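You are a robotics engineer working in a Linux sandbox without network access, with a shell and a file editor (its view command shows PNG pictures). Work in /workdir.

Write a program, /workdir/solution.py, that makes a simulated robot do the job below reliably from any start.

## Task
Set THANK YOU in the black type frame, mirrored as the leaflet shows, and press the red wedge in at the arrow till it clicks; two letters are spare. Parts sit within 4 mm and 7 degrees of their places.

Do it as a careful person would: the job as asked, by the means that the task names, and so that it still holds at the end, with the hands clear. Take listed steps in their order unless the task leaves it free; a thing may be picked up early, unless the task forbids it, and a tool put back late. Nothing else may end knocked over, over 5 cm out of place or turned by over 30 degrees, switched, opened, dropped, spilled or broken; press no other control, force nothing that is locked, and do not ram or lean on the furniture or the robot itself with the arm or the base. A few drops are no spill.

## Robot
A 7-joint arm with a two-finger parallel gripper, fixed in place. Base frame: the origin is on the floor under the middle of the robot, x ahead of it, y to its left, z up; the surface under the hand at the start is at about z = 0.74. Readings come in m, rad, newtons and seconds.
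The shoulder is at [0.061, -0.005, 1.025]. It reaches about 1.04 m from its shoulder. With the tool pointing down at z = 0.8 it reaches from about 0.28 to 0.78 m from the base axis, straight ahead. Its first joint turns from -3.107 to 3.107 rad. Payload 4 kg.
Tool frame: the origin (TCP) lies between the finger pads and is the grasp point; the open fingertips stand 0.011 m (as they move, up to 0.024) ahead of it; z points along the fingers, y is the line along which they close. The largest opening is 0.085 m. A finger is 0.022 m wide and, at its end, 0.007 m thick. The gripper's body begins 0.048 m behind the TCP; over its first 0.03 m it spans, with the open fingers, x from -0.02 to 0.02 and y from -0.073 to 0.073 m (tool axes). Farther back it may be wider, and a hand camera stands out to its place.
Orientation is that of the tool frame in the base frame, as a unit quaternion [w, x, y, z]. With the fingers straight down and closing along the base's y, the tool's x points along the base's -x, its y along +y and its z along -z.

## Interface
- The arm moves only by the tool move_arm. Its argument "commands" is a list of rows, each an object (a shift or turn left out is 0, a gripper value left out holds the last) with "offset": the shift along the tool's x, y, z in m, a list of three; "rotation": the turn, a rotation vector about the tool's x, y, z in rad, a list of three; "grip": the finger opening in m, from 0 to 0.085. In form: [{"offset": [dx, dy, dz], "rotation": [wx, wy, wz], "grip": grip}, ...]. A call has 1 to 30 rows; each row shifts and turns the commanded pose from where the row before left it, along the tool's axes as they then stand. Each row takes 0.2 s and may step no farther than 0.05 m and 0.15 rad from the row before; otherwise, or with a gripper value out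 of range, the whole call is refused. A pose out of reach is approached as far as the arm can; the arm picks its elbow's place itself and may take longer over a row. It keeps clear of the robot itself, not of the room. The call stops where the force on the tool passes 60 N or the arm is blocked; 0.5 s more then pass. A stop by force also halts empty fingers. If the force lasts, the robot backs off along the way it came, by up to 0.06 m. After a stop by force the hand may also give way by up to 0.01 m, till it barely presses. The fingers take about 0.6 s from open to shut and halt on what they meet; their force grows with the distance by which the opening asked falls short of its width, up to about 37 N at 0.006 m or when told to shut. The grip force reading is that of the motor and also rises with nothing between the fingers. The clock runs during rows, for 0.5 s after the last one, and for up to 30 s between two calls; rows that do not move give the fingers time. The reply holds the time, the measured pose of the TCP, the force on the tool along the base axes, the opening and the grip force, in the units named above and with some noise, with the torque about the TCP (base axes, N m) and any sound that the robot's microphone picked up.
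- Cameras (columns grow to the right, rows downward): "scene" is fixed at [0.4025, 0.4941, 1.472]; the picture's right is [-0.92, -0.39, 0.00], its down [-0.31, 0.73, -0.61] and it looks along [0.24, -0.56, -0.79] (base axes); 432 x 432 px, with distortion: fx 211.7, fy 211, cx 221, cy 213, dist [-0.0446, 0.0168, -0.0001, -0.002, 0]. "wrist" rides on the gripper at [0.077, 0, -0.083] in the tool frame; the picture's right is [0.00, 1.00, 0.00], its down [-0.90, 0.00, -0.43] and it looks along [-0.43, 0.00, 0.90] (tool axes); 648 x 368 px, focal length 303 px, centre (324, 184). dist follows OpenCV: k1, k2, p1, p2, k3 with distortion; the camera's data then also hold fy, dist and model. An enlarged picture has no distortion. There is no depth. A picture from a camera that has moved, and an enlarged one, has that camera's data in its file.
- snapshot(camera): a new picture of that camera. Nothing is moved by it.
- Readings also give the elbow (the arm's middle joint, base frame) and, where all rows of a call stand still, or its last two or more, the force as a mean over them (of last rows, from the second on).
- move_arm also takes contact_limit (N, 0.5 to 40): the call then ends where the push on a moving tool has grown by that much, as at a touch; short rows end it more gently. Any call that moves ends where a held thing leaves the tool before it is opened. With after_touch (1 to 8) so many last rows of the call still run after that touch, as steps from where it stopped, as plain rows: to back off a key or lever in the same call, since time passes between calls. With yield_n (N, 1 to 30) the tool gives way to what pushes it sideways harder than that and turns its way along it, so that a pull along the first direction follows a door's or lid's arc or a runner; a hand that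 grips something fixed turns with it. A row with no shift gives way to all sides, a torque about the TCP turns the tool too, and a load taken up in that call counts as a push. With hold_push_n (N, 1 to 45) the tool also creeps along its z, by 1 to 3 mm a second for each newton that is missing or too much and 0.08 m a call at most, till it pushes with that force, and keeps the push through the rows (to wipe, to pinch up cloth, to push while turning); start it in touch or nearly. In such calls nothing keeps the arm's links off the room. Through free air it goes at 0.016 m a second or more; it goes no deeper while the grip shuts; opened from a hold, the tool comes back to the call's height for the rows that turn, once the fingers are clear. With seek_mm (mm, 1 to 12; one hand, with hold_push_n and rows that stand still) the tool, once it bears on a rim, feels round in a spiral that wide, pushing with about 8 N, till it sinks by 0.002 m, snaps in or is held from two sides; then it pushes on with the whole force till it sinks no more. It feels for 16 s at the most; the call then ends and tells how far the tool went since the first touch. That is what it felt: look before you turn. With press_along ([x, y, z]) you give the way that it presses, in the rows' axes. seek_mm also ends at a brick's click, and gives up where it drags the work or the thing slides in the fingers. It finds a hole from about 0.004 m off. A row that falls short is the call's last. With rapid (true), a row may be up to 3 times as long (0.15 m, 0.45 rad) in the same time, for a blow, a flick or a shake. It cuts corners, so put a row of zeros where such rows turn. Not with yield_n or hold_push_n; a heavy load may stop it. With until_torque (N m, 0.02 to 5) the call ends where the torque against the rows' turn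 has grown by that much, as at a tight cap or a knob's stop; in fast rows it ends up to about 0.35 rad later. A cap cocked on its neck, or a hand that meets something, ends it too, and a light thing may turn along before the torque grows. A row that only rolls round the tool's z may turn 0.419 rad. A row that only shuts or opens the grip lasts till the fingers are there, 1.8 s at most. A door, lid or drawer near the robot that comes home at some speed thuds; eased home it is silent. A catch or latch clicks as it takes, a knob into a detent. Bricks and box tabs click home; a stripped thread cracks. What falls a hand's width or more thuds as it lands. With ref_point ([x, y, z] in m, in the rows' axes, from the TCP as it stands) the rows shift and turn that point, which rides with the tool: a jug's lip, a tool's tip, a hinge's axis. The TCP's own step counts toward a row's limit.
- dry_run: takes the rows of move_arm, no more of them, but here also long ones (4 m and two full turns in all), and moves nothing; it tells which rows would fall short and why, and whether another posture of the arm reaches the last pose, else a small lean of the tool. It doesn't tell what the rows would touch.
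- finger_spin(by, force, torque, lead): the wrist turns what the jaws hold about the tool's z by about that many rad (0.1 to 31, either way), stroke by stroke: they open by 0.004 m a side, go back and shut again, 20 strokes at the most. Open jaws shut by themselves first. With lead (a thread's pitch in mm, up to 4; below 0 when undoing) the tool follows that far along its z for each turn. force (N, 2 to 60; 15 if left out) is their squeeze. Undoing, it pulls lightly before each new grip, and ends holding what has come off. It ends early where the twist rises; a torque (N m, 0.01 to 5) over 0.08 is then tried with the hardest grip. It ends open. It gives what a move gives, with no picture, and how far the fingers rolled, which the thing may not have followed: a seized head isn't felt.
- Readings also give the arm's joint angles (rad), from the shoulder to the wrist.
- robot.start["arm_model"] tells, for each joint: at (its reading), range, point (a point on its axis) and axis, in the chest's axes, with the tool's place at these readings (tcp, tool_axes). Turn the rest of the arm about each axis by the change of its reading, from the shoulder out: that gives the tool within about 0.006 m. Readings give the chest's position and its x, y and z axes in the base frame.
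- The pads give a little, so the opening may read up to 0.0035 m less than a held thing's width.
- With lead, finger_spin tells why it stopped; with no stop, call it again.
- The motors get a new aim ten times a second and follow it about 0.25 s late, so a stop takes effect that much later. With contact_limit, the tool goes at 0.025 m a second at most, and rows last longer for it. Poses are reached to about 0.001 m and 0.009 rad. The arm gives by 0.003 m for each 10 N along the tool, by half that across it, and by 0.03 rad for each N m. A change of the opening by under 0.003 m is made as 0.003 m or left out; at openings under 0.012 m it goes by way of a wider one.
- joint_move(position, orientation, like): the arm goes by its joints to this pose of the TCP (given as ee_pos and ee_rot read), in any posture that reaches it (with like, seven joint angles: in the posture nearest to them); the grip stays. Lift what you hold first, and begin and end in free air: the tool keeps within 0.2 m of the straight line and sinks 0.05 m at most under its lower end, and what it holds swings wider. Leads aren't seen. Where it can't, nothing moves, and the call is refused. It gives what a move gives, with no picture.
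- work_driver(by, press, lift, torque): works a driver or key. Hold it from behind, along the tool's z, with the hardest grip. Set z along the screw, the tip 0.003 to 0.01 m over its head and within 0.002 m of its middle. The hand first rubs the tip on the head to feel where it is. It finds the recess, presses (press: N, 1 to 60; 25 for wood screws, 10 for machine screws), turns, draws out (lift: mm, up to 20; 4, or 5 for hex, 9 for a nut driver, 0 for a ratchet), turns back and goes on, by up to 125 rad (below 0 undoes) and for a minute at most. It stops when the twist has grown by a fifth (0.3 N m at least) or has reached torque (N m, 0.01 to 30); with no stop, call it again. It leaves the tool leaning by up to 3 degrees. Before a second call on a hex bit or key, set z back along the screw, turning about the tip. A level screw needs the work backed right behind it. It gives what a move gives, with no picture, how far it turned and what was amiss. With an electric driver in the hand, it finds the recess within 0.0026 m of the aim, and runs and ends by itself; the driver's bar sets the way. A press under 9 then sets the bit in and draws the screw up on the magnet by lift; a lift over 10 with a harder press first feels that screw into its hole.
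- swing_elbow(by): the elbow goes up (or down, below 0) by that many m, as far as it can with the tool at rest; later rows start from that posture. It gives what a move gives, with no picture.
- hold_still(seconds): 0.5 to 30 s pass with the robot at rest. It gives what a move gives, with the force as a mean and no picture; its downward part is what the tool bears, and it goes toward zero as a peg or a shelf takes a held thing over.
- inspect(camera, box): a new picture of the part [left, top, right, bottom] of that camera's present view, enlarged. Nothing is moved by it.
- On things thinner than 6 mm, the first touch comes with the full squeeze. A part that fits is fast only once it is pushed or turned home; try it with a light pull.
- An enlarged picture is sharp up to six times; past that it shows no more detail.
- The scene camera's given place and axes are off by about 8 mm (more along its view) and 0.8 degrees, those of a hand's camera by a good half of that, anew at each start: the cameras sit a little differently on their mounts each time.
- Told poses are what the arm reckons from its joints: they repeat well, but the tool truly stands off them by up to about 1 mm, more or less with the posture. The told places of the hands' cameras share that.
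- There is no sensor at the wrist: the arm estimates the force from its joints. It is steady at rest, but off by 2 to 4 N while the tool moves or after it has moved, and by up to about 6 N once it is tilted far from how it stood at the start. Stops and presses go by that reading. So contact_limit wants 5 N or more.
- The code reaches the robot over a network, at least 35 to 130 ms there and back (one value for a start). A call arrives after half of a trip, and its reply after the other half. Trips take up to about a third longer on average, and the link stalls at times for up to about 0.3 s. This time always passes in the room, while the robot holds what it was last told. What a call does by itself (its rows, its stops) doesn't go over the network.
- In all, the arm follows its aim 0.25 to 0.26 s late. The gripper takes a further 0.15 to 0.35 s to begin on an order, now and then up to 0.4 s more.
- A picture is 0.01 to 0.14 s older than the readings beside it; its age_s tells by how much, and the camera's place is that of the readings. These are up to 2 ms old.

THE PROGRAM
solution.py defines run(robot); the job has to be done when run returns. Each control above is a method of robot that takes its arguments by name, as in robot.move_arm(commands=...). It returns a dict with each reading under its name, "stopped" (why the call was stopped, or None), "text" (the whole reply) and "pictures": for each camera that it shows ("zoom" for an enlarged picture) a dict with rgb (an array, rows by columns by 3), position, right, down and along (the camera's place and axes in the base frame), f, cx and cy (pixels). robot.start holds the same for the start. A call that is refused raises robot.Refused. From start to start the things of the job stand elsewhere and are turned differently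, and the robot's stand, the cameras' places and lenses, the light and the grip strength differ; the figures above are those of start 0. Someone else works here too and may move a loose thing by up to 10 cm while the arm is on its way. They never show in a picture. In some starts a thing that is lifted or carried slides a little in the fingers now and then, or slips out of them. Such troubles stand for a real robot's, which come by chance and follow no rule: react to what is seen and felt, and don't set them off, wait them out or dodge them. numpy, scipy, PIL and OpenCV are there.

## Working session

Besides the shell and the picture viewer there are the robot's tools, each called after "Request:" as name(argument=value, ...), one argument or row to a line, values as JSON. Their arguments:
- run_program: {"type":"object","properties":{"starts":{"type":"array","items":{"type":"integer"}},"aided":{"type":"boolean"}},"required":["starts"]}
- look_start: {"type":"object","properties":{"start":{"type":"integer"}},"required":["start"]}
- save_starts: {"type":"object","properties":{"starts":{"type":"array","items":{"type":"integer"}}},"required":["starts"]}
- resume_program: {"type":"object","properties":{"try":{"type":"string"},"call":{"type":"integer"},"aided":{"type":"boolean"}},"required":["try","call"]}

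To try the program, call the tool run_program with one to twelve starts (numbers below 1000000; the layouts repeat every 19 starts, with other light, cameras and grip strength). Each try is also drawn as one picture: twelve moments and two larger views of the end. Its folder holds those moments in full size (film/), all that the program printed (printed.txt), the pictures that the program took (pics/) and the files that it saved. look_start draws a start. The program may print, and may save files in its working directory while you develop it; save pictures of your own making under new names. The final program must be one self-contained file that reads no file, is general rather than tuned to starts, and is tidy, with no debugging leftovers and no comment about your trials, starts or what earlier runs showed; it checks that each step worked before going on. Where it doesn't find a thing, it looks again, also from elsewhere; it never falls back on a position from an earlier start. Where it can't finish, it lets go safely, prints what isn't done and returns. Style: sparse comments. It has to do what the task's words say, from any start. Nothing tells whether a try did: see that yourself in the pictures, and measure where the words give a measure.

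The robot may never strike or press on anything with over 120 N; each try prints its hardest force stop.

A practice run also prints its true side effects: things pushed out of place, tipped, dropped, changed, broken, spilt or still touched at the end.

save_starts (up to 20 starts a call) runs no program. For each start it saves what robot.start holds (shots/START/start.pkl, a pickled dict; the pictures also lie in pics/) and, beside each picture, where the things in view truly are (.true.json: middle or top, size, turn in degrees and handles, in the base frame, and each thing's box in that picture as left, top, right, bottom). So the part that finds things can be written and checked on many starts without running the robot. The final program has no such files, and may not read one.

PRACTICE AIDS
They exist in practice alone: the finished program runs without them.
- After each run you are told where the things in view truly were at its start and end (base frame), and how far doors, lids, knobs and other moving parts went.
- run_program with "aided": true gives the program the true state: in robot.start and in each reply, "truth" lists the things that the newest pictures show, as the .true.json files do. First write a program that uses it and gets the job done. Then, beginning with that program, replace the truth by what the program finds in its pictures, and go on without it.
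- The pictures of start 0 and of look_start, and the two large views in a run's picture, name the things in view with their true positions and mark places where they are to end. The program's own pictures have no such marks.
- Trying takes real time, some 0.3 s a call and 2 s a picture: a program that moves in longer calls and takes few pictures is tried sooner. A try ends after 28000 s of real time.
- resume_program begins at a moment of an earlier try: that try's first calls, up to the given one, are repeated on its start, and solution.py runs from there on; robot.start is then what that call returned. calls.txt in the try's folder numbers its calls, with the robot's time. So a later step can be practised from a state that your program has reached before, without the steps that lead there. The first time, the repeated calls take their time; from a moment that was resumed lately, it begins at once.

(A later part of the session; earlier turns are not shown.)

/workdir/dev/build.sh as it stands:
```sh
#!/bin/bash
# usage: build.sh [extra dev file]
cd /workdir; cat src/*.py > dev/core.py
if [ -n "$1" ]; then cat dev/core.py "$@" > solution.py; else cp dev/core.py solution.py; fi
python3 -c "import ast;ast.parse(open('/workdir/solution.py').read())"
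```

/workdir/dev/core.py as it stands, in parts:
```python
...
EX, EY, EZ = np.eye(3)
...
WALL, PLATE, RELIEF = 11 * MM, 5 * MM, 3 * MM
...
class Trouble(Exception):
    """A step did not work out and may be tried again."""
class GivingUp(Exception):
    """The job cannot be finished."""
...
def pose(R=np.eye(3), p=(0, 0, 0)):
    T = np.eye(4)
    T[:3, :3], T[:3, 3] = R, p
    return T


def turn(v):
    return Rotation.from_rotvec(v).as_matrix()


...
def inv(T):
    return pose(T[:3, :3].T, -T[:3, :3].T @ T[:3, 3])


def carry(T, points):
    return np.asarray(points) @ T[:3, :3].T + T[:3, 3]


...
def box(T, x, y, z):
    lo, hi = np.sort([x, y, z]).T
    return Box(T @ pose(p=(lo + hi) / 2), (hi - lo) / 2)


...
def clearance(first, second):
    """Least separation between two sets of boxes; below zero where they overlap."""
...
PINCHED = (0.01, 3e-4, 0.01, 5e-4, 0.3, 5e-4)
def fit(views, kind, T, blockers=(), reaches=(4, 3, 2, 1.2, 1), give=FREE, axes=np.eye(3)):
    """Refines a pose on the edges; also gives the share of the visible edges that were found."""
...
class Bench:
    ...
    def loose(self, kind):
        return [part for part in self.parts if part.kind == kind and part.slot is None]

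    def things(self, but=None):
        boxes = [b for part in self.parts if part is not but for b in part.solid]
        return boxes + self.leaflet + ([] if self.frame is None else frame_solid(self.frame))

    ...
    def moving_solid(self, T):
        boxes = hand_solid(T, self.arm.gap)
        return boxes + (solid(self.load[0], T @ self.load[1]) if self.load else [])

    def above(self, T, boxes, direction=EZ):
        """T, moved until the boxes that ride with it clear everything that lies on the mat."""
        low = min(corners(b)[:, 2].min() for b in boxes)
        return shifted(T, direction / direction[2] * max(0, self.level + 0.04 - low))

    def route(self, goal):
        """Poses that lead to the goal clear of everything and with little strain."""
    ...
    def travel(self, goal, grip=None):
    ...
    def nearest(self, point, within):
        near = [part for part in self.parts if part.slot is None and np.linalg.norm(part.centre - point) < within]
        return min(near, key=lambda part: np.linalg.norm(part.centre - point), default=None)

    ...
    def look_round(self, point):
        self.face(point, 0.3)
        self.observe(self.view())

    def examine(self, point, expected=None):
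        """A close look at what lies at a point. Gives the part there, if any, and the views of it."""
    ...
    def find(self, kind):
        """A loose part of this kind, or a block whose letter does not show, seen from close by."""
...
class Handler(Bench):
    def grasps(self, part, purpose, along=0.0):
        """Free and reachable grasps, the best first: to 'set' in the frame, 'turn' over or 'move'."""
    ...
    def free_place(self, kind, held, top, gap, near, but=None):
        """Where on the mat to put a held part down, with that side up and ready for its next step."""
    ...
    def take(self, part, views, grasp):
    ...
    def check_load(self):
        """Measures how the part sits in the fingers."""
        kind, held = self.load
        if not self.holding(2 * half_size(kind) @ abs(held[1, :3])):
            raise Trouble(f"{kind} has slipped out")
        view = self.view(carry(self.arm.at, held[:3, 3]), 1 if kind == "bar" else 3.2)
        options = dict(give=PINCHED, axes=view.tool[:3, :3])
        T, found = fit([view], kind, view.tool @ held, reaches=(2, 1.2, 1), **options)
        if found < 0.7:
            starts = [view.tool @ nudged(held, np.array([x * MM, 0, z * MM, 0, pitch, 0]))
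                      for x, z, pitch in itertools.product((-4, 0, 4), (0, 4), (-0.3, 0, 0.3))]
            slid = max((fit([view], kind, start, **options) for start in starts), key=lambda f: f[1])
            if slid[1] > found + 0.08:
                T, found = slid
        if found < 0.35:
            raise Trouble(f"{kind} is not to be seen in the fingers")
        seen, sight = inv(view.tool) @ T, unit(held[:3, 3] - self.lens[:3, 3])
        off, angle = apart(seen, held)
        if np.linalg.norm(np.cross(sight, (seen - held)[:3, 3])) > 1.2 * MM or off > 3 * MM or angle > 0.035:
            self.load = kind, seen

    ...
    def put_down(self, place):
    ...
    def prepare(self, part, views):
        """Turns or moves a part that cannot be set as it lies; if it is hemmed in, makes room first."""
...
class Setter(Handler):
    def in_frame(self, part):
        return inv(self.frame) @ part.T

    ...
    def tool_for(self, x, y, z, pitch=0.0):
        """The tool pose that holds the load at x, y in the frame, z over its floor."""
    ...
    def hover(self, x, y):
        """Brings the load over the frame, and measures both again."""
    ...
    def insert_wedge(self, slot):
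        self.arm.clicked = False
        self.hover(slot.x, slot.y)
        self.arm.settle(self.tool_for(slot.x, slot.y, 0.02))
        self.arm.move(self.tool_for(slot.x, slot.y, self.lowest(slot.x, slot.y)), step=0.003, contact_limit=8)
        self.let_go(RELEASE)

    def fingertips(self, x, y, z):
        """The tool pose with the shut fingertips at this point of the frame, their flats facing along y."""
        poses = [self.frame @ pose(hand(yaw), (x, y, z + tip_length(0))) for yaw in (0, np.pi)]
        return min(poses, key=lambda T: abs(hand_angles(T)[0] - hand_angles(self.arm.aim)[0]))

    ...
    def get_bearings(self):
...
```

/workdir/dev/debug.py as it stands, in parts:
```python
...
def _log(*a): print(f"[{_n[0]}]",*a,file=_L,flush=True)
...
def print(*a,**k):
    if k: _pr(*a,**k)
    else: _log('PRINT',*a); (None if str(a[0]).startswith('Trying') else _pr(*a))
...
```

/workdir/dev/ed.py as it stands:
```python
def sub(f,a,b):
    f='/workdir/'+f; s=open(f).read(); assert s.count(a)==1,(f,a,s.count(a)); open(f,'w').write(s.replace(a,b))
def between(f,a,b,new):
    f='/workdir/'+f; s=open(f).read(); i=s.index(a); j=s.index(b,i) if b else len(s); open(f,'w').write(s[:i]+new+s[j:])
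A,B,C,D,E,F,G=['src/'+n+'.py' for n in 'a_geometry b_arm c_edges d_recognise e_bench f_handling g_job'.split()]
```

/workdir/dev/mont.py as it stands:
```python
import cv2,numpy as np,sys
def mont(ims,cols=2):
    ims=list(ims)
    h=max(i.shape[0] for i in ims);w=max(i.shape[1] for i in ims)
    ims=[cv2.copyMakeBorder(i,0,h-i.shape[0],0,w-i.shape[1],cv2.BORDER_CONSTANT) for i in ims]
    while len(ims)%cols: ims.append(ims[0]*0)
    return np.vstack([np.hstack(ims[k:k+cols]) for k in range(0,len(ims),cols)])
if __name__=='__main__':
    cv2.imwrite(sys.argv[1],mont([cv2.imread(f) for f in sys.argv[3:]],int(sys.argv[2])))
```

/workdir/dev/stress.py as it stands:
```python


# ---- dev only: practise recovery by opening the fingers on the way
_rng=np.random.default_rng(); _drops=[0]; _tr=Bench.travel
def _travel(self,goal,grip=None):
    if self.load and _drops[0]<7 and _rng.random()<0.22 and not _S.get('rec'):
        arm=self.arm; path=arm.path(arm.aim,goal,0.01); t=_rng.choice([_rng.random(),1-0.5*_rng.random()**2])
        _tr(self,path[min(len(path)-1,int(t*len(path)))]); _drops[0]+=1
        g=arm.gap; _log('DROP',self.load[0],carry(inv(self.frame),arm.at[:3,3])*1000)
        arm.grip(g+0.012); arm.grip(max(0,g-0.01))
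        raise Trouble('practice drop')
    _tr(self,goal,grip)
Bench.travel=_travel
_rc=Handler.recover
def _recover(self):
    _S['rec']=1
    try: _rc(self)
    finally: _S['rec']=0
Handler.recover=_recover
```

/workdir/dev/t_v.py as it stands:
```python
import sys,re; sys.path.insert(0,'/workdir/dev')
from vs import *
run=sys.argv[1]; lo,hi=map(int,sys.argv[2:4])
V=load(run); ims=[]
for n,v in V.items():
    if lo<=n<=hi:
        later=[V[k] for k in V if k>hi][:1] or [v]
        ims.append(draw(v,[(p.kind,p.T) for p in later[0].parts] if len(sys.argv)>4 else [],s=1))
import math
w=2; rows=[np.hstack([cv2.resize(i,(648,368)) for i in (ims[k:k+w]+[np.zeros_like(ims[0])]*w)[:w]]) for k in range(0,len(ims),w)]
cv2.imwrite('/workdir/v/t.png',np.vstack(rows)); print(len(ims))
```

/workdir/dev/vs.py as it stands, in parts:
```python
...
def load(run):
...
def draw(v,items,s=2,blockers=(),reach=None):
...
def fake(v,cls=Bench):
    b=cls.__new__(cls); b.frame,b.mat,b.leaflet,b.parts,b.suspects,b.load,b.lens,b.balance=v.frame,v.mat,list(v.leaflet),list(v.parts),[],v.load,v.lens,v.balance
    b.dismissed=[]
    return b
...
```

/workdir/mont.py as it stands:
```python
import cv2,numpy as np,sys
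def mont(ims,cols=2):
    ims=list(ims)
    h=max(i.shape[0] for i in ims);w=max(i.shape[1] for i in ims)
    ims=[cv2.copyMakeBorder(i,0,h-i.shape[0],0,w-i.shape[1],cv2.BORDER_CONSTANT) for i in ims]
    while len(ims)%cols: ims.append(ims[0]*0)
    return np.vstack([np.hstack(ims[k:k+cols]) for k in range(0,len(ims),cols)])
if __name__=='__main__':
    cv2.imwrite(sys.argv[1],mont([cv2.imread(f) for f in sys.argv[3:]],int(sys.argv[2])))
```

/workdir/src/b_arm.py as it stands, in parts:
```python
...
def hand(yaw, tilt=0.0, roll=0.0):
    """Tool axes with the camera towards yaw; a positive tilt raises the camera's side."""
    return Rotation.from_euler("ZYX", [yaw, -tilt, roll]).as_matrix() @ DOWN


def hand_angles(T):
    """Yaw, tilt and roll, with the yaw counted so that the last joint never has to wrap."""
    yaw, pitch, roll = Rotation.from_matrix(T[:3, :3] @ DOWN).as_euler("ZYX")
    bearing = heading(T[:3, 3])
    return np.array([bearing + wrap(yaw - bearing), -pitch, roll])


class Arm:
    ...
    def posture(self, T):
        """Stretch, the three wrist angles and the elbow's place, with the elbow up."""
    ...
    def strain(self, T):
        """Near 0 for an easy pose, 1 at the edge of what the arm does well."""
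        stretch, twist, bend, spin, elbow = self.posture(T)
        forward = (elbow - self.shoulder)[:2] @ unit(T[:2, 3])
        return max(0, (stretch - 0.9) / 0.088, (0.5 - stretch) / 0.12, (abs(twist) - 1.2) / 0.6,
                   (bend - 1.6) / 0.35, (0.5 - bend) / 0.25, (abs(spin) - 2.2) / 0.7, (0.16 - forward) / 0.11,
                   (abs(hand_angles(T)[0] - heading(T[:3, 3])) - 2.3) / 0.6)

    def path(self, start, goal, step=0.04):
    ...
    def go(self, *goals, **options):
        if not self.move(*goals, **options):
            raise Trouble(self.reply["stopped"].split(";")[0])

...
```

```bash
cd /workdir; grep -v "tip \[" runs/020_start16/log.txt | cut -c1-220;  grep -v "tip \[" runs/016_start4/log.txt | grep -A3 "^\[461\] take" | cut -c1-200; python3 dev/t_v.py 016_start4 445 456
```

```text
[2]   short by [0.   0.01] q [ 2.18 -0.98  2.92  1.46 -0.77  1.11  2.31] goal [ 0.58 -0.2   0.83] [56. 52. -0.] at [57. 51. -0.] [0.75 0.97 1.19 2.39]
[4]   unwound [-0.35  0.36 -0.01  1.48  0.    1.3   0.01] [ 0.49 -0.15  1.02]
[6]   EXC review KeyError('wrist') [-0.04  0.35  0.62] [-1.3, -1.5, 0.5]
[461] take block@[580.99  39.75 767.33] top[-1  0  0] yaw159 tilt0 s0.73 ang [-90. -40.  -0.] w30 o41 gap30.0 strain0.00 (0.2s)
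[461]   EXC put_down Trouble('no free way') [ 0.48 -0.27  0.61] [0.6, 1.1, -0.3]
[461] PRINT Trying again: no free way
[468] recover  (0.3s)
5
```

View /workdir/v/t.png

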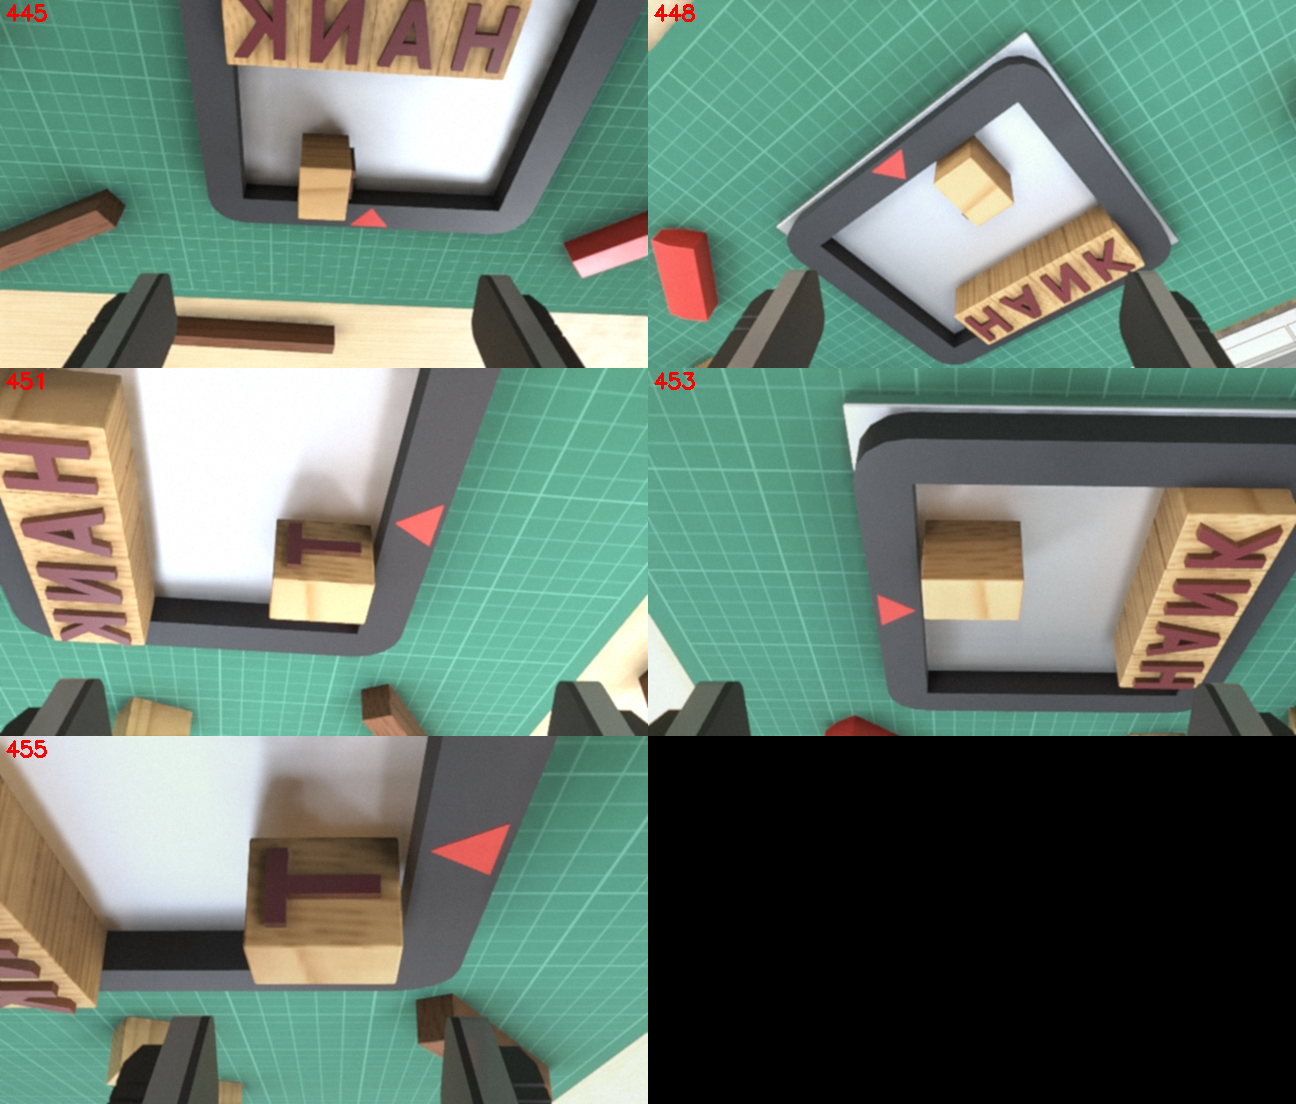

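```bash
cd /workdir; ls shots | head -30 | tr '\n' ' '; cat > dev/t_r.py <<'E'
import sys,re,copy; sys.path.insert(0,'/workdir/dev')
from vs import *
class R: start=pickle.load(open('/workdir/shots/4/start.pkl','rb'))
V=load('016_start4'); v=V[455]; b=fake(v,Setter); b.arm=Arm(R)
part=b.loose('block')[0]; b.arm.aim=b.arm.at=V[453].tool
for g in b.grasps(part,'turn')[:4]:
    place=b.free_place('block',inv(g.T)@part.T,g.top,g.width+.01,part.centre,part)
    print(np.degrees(hand_angles(g.T)),None if place is None else place[:3,3])
    if place is None: continue
    held=inv(g.T)@part.T; b.load=('block',held); b.parts.remove(part); b.arm.gap=.03
    b.arm.aim=b.above(g.T,b.moving_solid(g.T),g.up); T=place@inv(held); goal=b.above(T,b.moving_solid(T))
    print(np.degrees(hand_angles(goal)),goal[:3,3],b.arm.aim[:3,3])
    ob=b.things()
    for X in (b.arm.aim,goal): print([round(clearance(b.moving_solid(X),[o])*1000) for o in ob])
    try: print([r[:3,3] for r in b.route(goal)])
    except Trouble as e: print(e)
    break
E
python3 dev/t_r.py
```

```text
0 1 10 11 12 13 14 15 16 17 18 2 3 4 5 6 7 8 9 [-90.01 -39.77  -0.02] [ 0.52 -0.19  0.76]
[90.   52.76 -0.  ] [ 0.52 -0.22  0.82] [0.58 0.02 0.83]
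[221, 226, 132, 135, 190, 194, 105, 71, 74, 117, 119, 56, 191, 193, 94, 95, 35, 37, 30, 31, 30, 31, 35, 35, 93, 172, 35, 28, 69, 24, 59]
[463, 468, 368, 371, 375, 380, 203, 113, 117, 210, 212, 30, 57, 59, 48, 52, 235, 238, 210, 213, 186, 189, 162, 166, 322, 225, 120, 258, 120, 120, 133]
[array([ 0.51, -0.1 ,  0.92]), array([ 0.51, -0.1 ,  0.92]), array([ 0.52, -0.22,  0.82])]
```

```bash
cd /workdir; cat > dev/t_r.py <<'E'
import sys,re,copy; sys.path.insert(0,'/workdir/dev')
from vs import *
class R: start=pickle.load(open('/workdir/shots/4/start.pkl','rb'))
V=load('016_start4'); v=V[455]; b=fake(v,Setter); b.arm=Arm(R)
rng=np.random.default_rng(0); b.arm.gap=.03; b.load=('block',pose(turn(.7*EY),(0,0,.025)))
def rnd(lim):
    while True:
        T=pose(hand(rng.uniform(-3,3),rng.choice([-.8,-.65,0,.785,.92])),(rng.uniform(.42,.76),rng.uniform(-.35,.35),.77))
        T=b.above(T,b.moving_solid(T))
        if b.arm.strain(T)<lim and clearance(b.moving_solid(T),b.things())>.005: return T
bad=0;worst=[]
for i in range(150):
    b.arm.aim=b.arm.at=rnd(1); goal=rnd(.9); b.arm.reply['joint angles'][6]=b.arm.posture(b.arm.aim)[3]
    try:
        r=b.route(goal); P=[T for a,c in zip([b.arm.aim]+r,r) for T in b.arm.path(a,c)]
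        worst.append((max(map(b.arm.strain,P)),min(clearance(b.moving_solid(T),b.things()+[box(b.mat, (-1, 1), (-1, 1), (-0.2, 0.029))]) for T in P)*1000))
    except Trouble as e:
        bad+=1; print(np.degrees(hand_angles(b.arm.aim)),b.arm.aim[:3,3],np.degrees(hand_angles(goal)),goal[:3,3])
w=np.array(worst); print(bad,np.sort(w[:,0])[-20:],np.sort(w[:,1])[:10])
E
python3 dev/t_r.py
```

```text
0 [0.85 0.86 0.86 0.86 0.86 0.87 0.88 0.89 0.89 0.94 0.94 0.95 0.96 0.97 0.98 1.   1.01 1.04 1.08 1.1 ] [6.83 6.89 7.12 7.37 7.46 7.55 7.62 7.77 7.77 7.77]
```

```bash
cd /workdir; cat > dev/exp.py <<'E'


def _set_all(self):
    self.get_bearings(); arm=self.arm
    kind='bar' if self.frame[1,3]>-0.1 else 'wedge'
    def bring(kind,x,y,side=0):
        for _ in range(4):
            part,views=self.find(kind); g=self.grasps(part,'set')
            if g: break
            self.prepare(part,views)
        self.take(part,views,g[0])
        T=self.tool_for(x,y,-PLATE)@self.load[1]
        self.put_down(T)
    for p in list(self.parts):
        q=self.in_frame(p)[:3,3]
    bring(kind,0,-0.068-0.007-0.018)
    self.travel(self.fingertips(0,-0.125,0.04),grip=0)
    arm.go(self.fingertips(0,-0.125,0.001),self.fingertips(0,-0.068-0.014-0.007,0.001),step=.004); arm.go(self.fingertips(0,-0.1,0.04))
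    self.look_round(carry(self.frame,(0,-.075,0)))
    for _ in range(5):
        p=self.nearest(carry(self.frame,(0,-.075,0)),.2) if not self.loose(kind) else min(self.loose(kind),key=lambda p:np.linalg.norm(p.centre-carry(self.frame,(0,-.075,0))))
        part,views=self.examine(p.centre,p)
        if self.grasps(part,'set'): break
        self.prepare(part,views)
    raise GivingUp('exp')
Setter.set_all=_set_all
E
cat >> dev/debug.py <<'E'
_ro=Bench.route
def _route(self,goal):
    try: return _ro(self,goal)
    except Trouble:
        _log('  NOWAY',[(X[:3,3],np.degrees(hand_angles(X)).round(),round(clearance(self.moving_solid(X),self.things())*1000)) for X in (self.arm.aim,goal)]); raise
Bench.route=_route
E
dev/build.sh dev/debug.py dev/exp.py
```

```text
(no output)
```

Request:
run_program(
  starts=[11,3],
  aided=true,
)

```text
start 11: the program ran to its end; ended at 203 s after 102 calls; force stops 0; side effects: none; picture: runs/021_start11/film.png
truly, at the start (base frame, m): letter t type block middle [0.603, -0.213, 0.762], turned 56.0 degrees; letter h type block middle [0.729, 0.023, 0.762], turned -80.0 degrees; letter a type block middle [0.763, -0.341, 0.762], turned -104.0 degrees; letter n type block middle [0.631, 0.24, 0.762], turned 48.0 degrees; letter k type block middle [0.727, -0.222, 0.762], turned -104.0 degrees; heart type block middle [0.745, -0.28, 0.762], turned -87.0 degrees; letter y type block middle [0.569, 0.03, 0.762], turned 119.0 degrees; letter o type block middle [0.729, -0.404, 0.762], turned -12.0 degrees; letter u type block middle [0.577, 0.272, 0.762], turned 179.0 degrees; heart type block middle [0.719, -0.034, 0.762], turned -33.0 degrees; spacing bar middle [0.543, 0.273, 0.758], turned 92.0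 degrees; spacing bar middle [0.544, -0.351, 0.758], turned -99.0 degrees; red locking wedge middle [0.401, -0.039, 0.747], turned 77.0 degrees; letter e type block middle [0.605, -0.3, 0.762], turned -94.0 degrees; letter v type block middle [0.68, -0.23, 0.762], turned -85.0 degrees; black type frame middle [0.615, -0.085, 0.758], turned -90.0 degrees
truly, at the end (base frame, m): letter t type block middle [0.603, -0.213, 0.762], turned 56.0 degrees; letter h type block middle [0.729, 0.023, 0.762], turned -80.0 degrees; letter a type block middle [0.763, -0.341, 0.762], turned -104.0 degrees; letter n type block middle [0.631, 0.24, 0.762], turned 48.0 degrees; letter k type block middle [0.727, -0.222, 0.762], turned -104.0 degrees; heart type block middle [0.745, -0.28, 0.762], turned -87.0 degrees; letter y type block middle [0.569, 0.03, 0.762], turned 119.0 degrees; letter o type block middle [0.729, -0.404, 0.762], turned -12.0 degrees; letter u type block middle [0.577, 0.272, 0.762], turned 179.0 degrees; heart type block middle [0.719, -0.034, 0.762], turned -33.0 degrees; spacing bar middle [0.543, 0.273, 0.758], turned 92.0 degrees; spacing bar middle [0.518, -0.206, 0.758], turned -60.0 degrees; red locking wedge middle [0.401, -0.039, 0.747], turned 77.0 degrees; black type frame middle [0.616, -0.085, 0.758], turned -90.0 degrees; green project board middle [0.615, -0.085, 0.745], turned -90.0 degrees; letter e type block middle [0.605, -0.3, 0.762], turned -94.0 degrees
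Stopping: exp
Not set: K, N, A, H, T, bar, heart, U, O, Y, heart, bar, wedge
The wedge has not clicked in.

start 3: the program ran to its end; ended at 163 s after 95 calls; force stops 0; side effects: none; picture: runs/021_start3/film.png
truly, at the start (base frame, m): letter t type block middle [0.573, -0.356, 0.762], turned -122.0 degrees; letter h type block middle [0.74, -0.151, 0.762], turned 104.0 degrees; letter n type block middle [0.607, 0.13, 0.762], turned -3.0 degrees; letter k type block middle [0.716, -0.099, 0.762], turned -118.0 degrees; heart type block middle [0.744, -0.392, 0.762], turned -91.0 degrees; letter y type block middle [0.709, -0.005, 0.762], turned -35.0 degrees; letter o type block middle [0.568, -0.546, 0.762], turned 91.0 degrees; letter u type block middle [0.69, 0.075, 0.762], turned 37.0 degrees; heart type block middle [0.605, -0.04, 0.762], turned -95.0 degrees; spacing bar middle [0.4, -0.119, 0.748], turned 43.0 degrees; spacing bar middle [0.437, -0.426, 0.754], turned -70.0 degrees; red locking wedge middle [0.485, -0.249, 0.757], turned 113.0 degrees; black type frame middle [0.615, -0.185, 0.758], turned -90.0 degrees; green project board middle [0.615, -0.185, 0.745], turned -90.0 degrees; letter e type block middle [0.605, -0.4, 0.762], turned -94.0 degrees; letter v type block middle [0.68, -0.33, 0.762], turned -85.0 degrees
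truly, at the end (base frame, m): letter h type block middle [0.74, -0.151, 0.762], turned 104.0 degrees; letter n type block middle [0.607, 0.13, 0.762], turned -3.0 degrees; letter k type block middle [0.716, -0.099, 0.762], turned -118.0 degrees; letter y type block middle [0.709, -0.005, 0.762], turned -35.0 degrees; letter u type block middle [0.69, 0.075, 0.762], turned 37.0 degrees; heart type block middle [0.605, -0.04, 0.762], turned -95.0 degrees; spacing bar middle [0.4, -0.119, 0.748], turned 43.0 degrees; spacing bar middle [0.437, -0.426, 0.754], turned -70.0 degrees; red locking wedge middle [0.538, -0.185, 0.761], turned -90.0 degrees; black type frame middle [0.617, -0.185, 0.758], turned -90.0 degrees; green project board middle [0.615, -0.185, 0.745], turned -90.0 degrees; letter v type block middle [0.68, -0.33, 0.762], turned -85.0 degrees; type setting leaflet middle [0.896, -0.241, 0.873], turned -89.0 degrees
Stopping: exp
Not set: K, N, A, H, T, bar, heart, U, O, Y, heart, bar, wedge
The wedge has not clicked in.
```

```bash
cd /workdir; for r in runs/021*; do grep -v "tip \[" $r/log.txt | cut -c1-200; done
```

```text
[4]   !! move_arm stopped in row 11: the force on the tool changed b [] [0.6158, -0.0865, 0.7791] [-0.8, 0.4, 2.0]
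[6] feel_height 755.22 (0.0s)
[20] calibrate frame [615.34 -85.51 755.22] yaw -90.05 lens [-3.78  0.34  4.48] bal [0.97 1.   0.97] (0.6s)
[32] map_bench mat [616.84 -85.01 750.22] yaw -90.00 leaf [ 790.29  132.97  741.09  793.78 -303.01  741.09] (1.3s)
[32] survey bar0.90 U0.81 N0.75 wedge0.86 Y0.79 T0.81 V0.77 heart0.83 K0.76 H0.82 O0.85 heart0.84 A0.72 bar0.69 E0.76 suspects [(0.91, [0.4, -0.04])] (7.9s)
[38] examine bar [ 0.55 -0.35  0.76] -> bar@[ 543.98 -351.6   758.21] top[0 0 1] yaw-99 tilt0 s0.66 nv3 (1.5s)
[46] take bar@[ 543.95 -351.64  758.21] top[0 0 1] yaw-99 tilt0 s0.66 ang [81.  0.  0.] w14 o25 gap14.1 strain0.00 (0.6s)
[53] put_down bar@[523.1  -85.79 758.21] top[0 0 1] yaw-90 tilt0 s0.00 (0.0s)
[64] examine bar [ 0.54 -0.09  0.76] -> bar@[535.28 -86.24 758.22] top[0 0 1] yaw-90 tilt0 s0.65 nv3 (9.1s)
[69] shove bar@[ 535.22 -136.24  758.22] top[0 0 1] yaw-90 tilt0 s0.65 (1.4s)
[77] examine bar [ 0.54 -0.14  0.76] -> bar@[ 536.36 -139.09  758.22] top[0 0 1] yaw-89 tilt0 s0.62 nv3 (9.0s)
[84] take bar@[ 536.29 -139.1   758.22] top[0 0 1] yaw-89 tilt0 s0.62 ang [-89.   0.   0.] w14 o25 gap14.1 strain0.00 (0.3s)
[86]   load CHANGED [-1.68 -0.22  2.66] [-0.  -0.3 -0. ]
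[92] put_down bar@[ 517.15 -204.69  758.09] top[0 0 1] yaw-60 tilt1 s0.00 (0.1s)
[100] examine bar [ 0.52 -0.2   0.76] -> bar@[ 517.92 -206.53  758.22] top[0 0 1] yaw-60 tilt1 s0.59 nv3 (10.1s)
[100] PRINT Stopping: exp
[102] recover  (0.0s)
[102] PRINT Not set: K, N, A, H, T, bar, heart, U, O, Y, heart, bar, wedge
[102] PRINT The wedge has not clicked in.
[4]   !! move_arm stopped in row 11: the force on the tool changed b [] [0.6161, -0.1924, 0.7788] [-0.8, 0.6, 0.7]
[6] feel_height 755.02 (0.0s)
[19] calibrate frame [ 615.28 -184.77  755.02] yaw -90.07 lens [-8.31  2.77  3.02] bal [1.03 1.   1.  ] (0.6s)
[32] map_bench mat [ 614.78 -184.77  750.02] yaw -90.00 leaf [ 794.89  -22.82  740.89  801.87 -458.77  740.89] (1.3s)
[32] survey N0.77 U0.86 Y0.82 heart0.86 V0.82 K0.81 H0.82 O0.85 E0.83 A0.84 heart0.86 bar0.69 wedge0.83 T0.81 bar0.85 suspects [(0.14, [0.79, -0.38]), (0.16, [0.79, -0.25]), (0.2, [0.38, -0.12]), (0.2
[38] examine wedge [ 0.48 -0.25  0.76] -> wedge@[ 485.3  -249.01  757.02] top[0 1 0] yaw113 tilt0 s0.69 nv3 (2.9s)
[46] take wedge@[ 485.3  -249.1   757.02] top[0 1 0] yaw113 tilt0 s0.69 ang [ 23. -37.   0.] w56 o67 gap56.1 strain0.00 (0.2s)
[56] put_down wedge@[ 488.7  -274.74  761.2 ] top[0 0 1] yaw-60 tilt0 s0.00 (0.1s)
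[64] examine wedge [ 0.49 -0.28  0.76] -> wedge@[ 489.28 -274.74  761.02] top[0 0 1] yaw120 tilt2 s0.84 nv3 (1.7s)
[72] take wedge@[ 489.28 -274.68  761.1 ] top[0 0 1] yaw120 tilt3 s0.84 ang [-60.   0.  -2.] w14 o25 gap14.1 strain0.00 (0.3s)
[74]   load CHANGED [-0.21  0.46  1.86] [0.  2.4 0. ]
[80] put_down wedge@[ 522.68 -185.21  760.85] top[0 0 1] yaw90 tilt1 s0.00 (0.1s)
[93] examine wedge [ 0.54 -0.19  0.76] -> wedge@[ 537.99 -185.49  761.02] top[0 0 1] yaw-90 tilt0 s0.85 nv3 (1.7s)
[93] PRINT Stopping: exp
[95] recover  (0.0s)
[95] PRINT Not set: K, N, A, H, T, bar, heart, U, O, Y, heart, bar, wedge
[95] PRINT The wedge has not clicked in.
```

```bash
cd /workdir; cat > dev/t_w.py <<'E'
import sys,re,copy; sys.path.insert(0,'/workdir/dev')
from vs import *
import os
ims=[]
for run in sorted(os.listdir('runs')):
    if run[:3] not in('013','014','016'): continue
    V=load(run); out=[]
    for v in V.values():
        if v.load and v.load[0]=='wedge' and v.f>600 and abs(v.load[1][1,1])>.9:
            held=v.load[1]; o=dict(give=PINCHED,axes=v.tool[:3,:3])
            a=fit([v],'wedge',v.tool@held,reaches=(3,2,1.2,1),**o); b=fit([v],'wedge',a[0]@pose(turn(np.pi*EX)),reaches=(3,2,1.2,1),**o)
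            out.append(f'{a[1]:.2f}/{b[1]:.2f}')
            if len(ims)<4: ims.append(draw(v,[('wedge',a[0])],s=1))
    print(run,out)
cv2.imwrite('v/t.png',np.vstack([np.hstack(ims[:2]),np.hstack(ims[2:])]))
E
python3 dev/t_w.py; grep -h "examine wedge" runs/01[346]*/log.txt | awk '{print $(NF-2)}' | sort | tr '\n' ' '
```

```text
013_start0 ['0.87/0.54']
013_start17 ['0.82/0.61']
013_start6 ['0.86/0.66']
013_start7 ['0.79/0.65']
013_start8 ['0.91/0.64']
014_start11 ['0.85/0.71']
014_start12 ['0.74/0.68']
014_start13 ['0.84/0.56']
014_start15 ['0.90/0.67']
014_start18 ['0.73/0.59']
014_start6 ['0.87/0.65']
014_start9 []
016_start1 ['0.80/0.55']
016_start10 ['0.83/0.60']
016_start14 ['0.81/0.64']
016_start16 []
016_start3 ['0.86/0.64']
016_start4 []
s0.54 s0.54 s0.61 s0.63 s0.63 s0.63 s0.66 s0.67 s0.67 s0.68 s0.68 s0.68 s0.69 s0.70 s0.70 s0.71 s0.72 s0.72 s0.72 s0.73 s0.73 s0.73 s0.73 s0.74 s0.74 s0.75 s0.75 s0.76 s0.78 s0.78 s0.79 s0.79 s0.81 s0.82 s0.82 s0.82 s0.82 s0.86 
```

View /workdir/v/t.png

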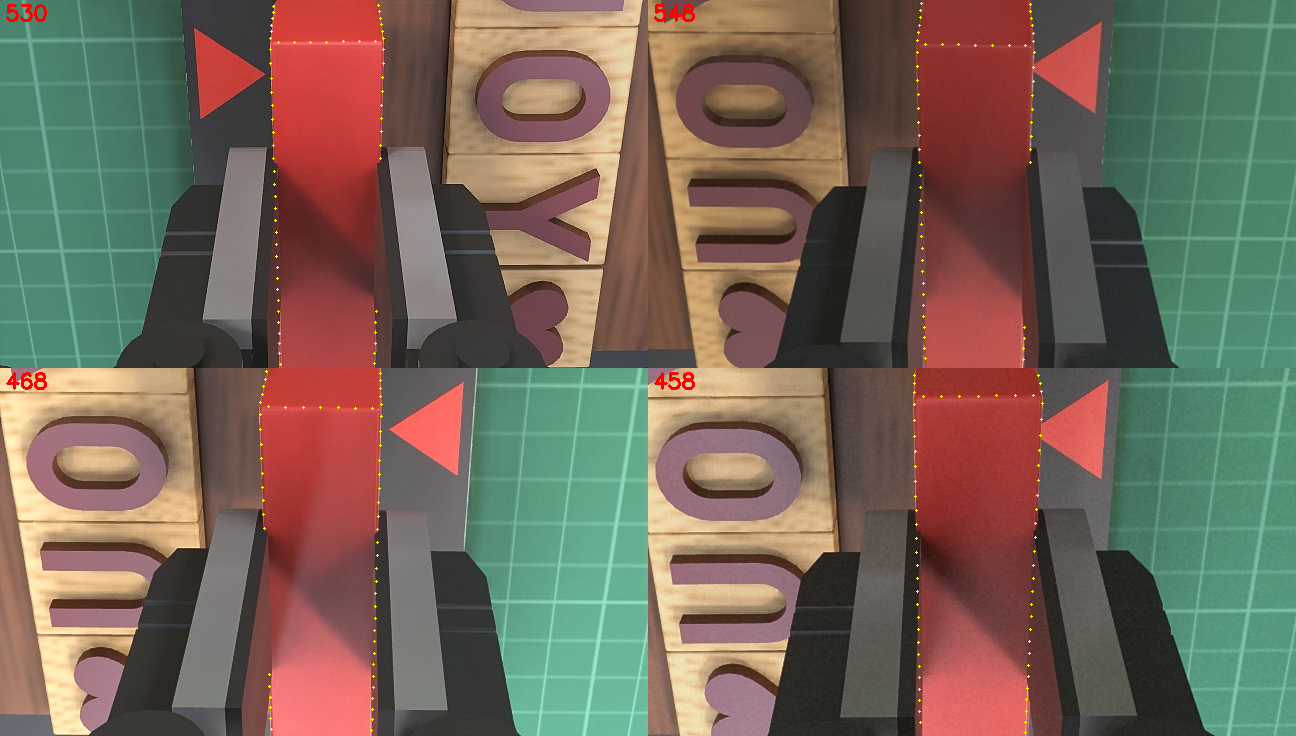

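```bash
cd /workdir; python3 - <<'E'
import sys; sys.path.insert(0,'/workdir/dev')
from ed import *
sub(F,'''1 if kind == "bar" else 3.2)''','''{"bar": 1, "wedge": 2}.get(kind, 3.2))''')
sub(G,'''        self.hover(slot.x, slot.y)
''','''        self.hover(slot.x, slot.y)
        view, ways = self.view(), (self.load[1], self.load[1] @ pose(turn(np.pi * EX)))
        marks = [fit([view], "wedge", view.tool @ held, give=PINCHED, axes=view.tool[:3, :3])[1] for held in ways]
        if marks[1] > marks[0] + 0.05:
            self.load = "wedge", ways[1]
            raise Trouble("the wedge is upside down")
''')
E
sed -i 's/and v.f>600/and v.f<600/' dev/t_w.py; python3 dev/t_w.py | tr '\n' ' '; dev/build.sh dev/debug.py dev/stress.py
```

```text
013_start0 ['0.82/0.61'] 013_start17 ['0.81/0.64'] 013_start6 ['0.84/0.59'] 013_start7 ['0.86/0.55'] 013_start8 ['0.87/0.62'] 014_start11 ['0.85/0.64'] 014_start12 ['0.82/0.59'] 014_start13 ['0.83/0.61'] 014_start15 ['0.90/0.55'] 014_start18 ['0.80/0.59'] 014_start6 ['0.86/0.59'] 014_start9 [] 016_start1 ['0.86/0.58'] 016_start10 ['0.86/0.62'] 016_start14 ['0.85/0.59'] 016_start16 [] 016_start3 ['0.84/0.54'] 016_start4 [] 
```

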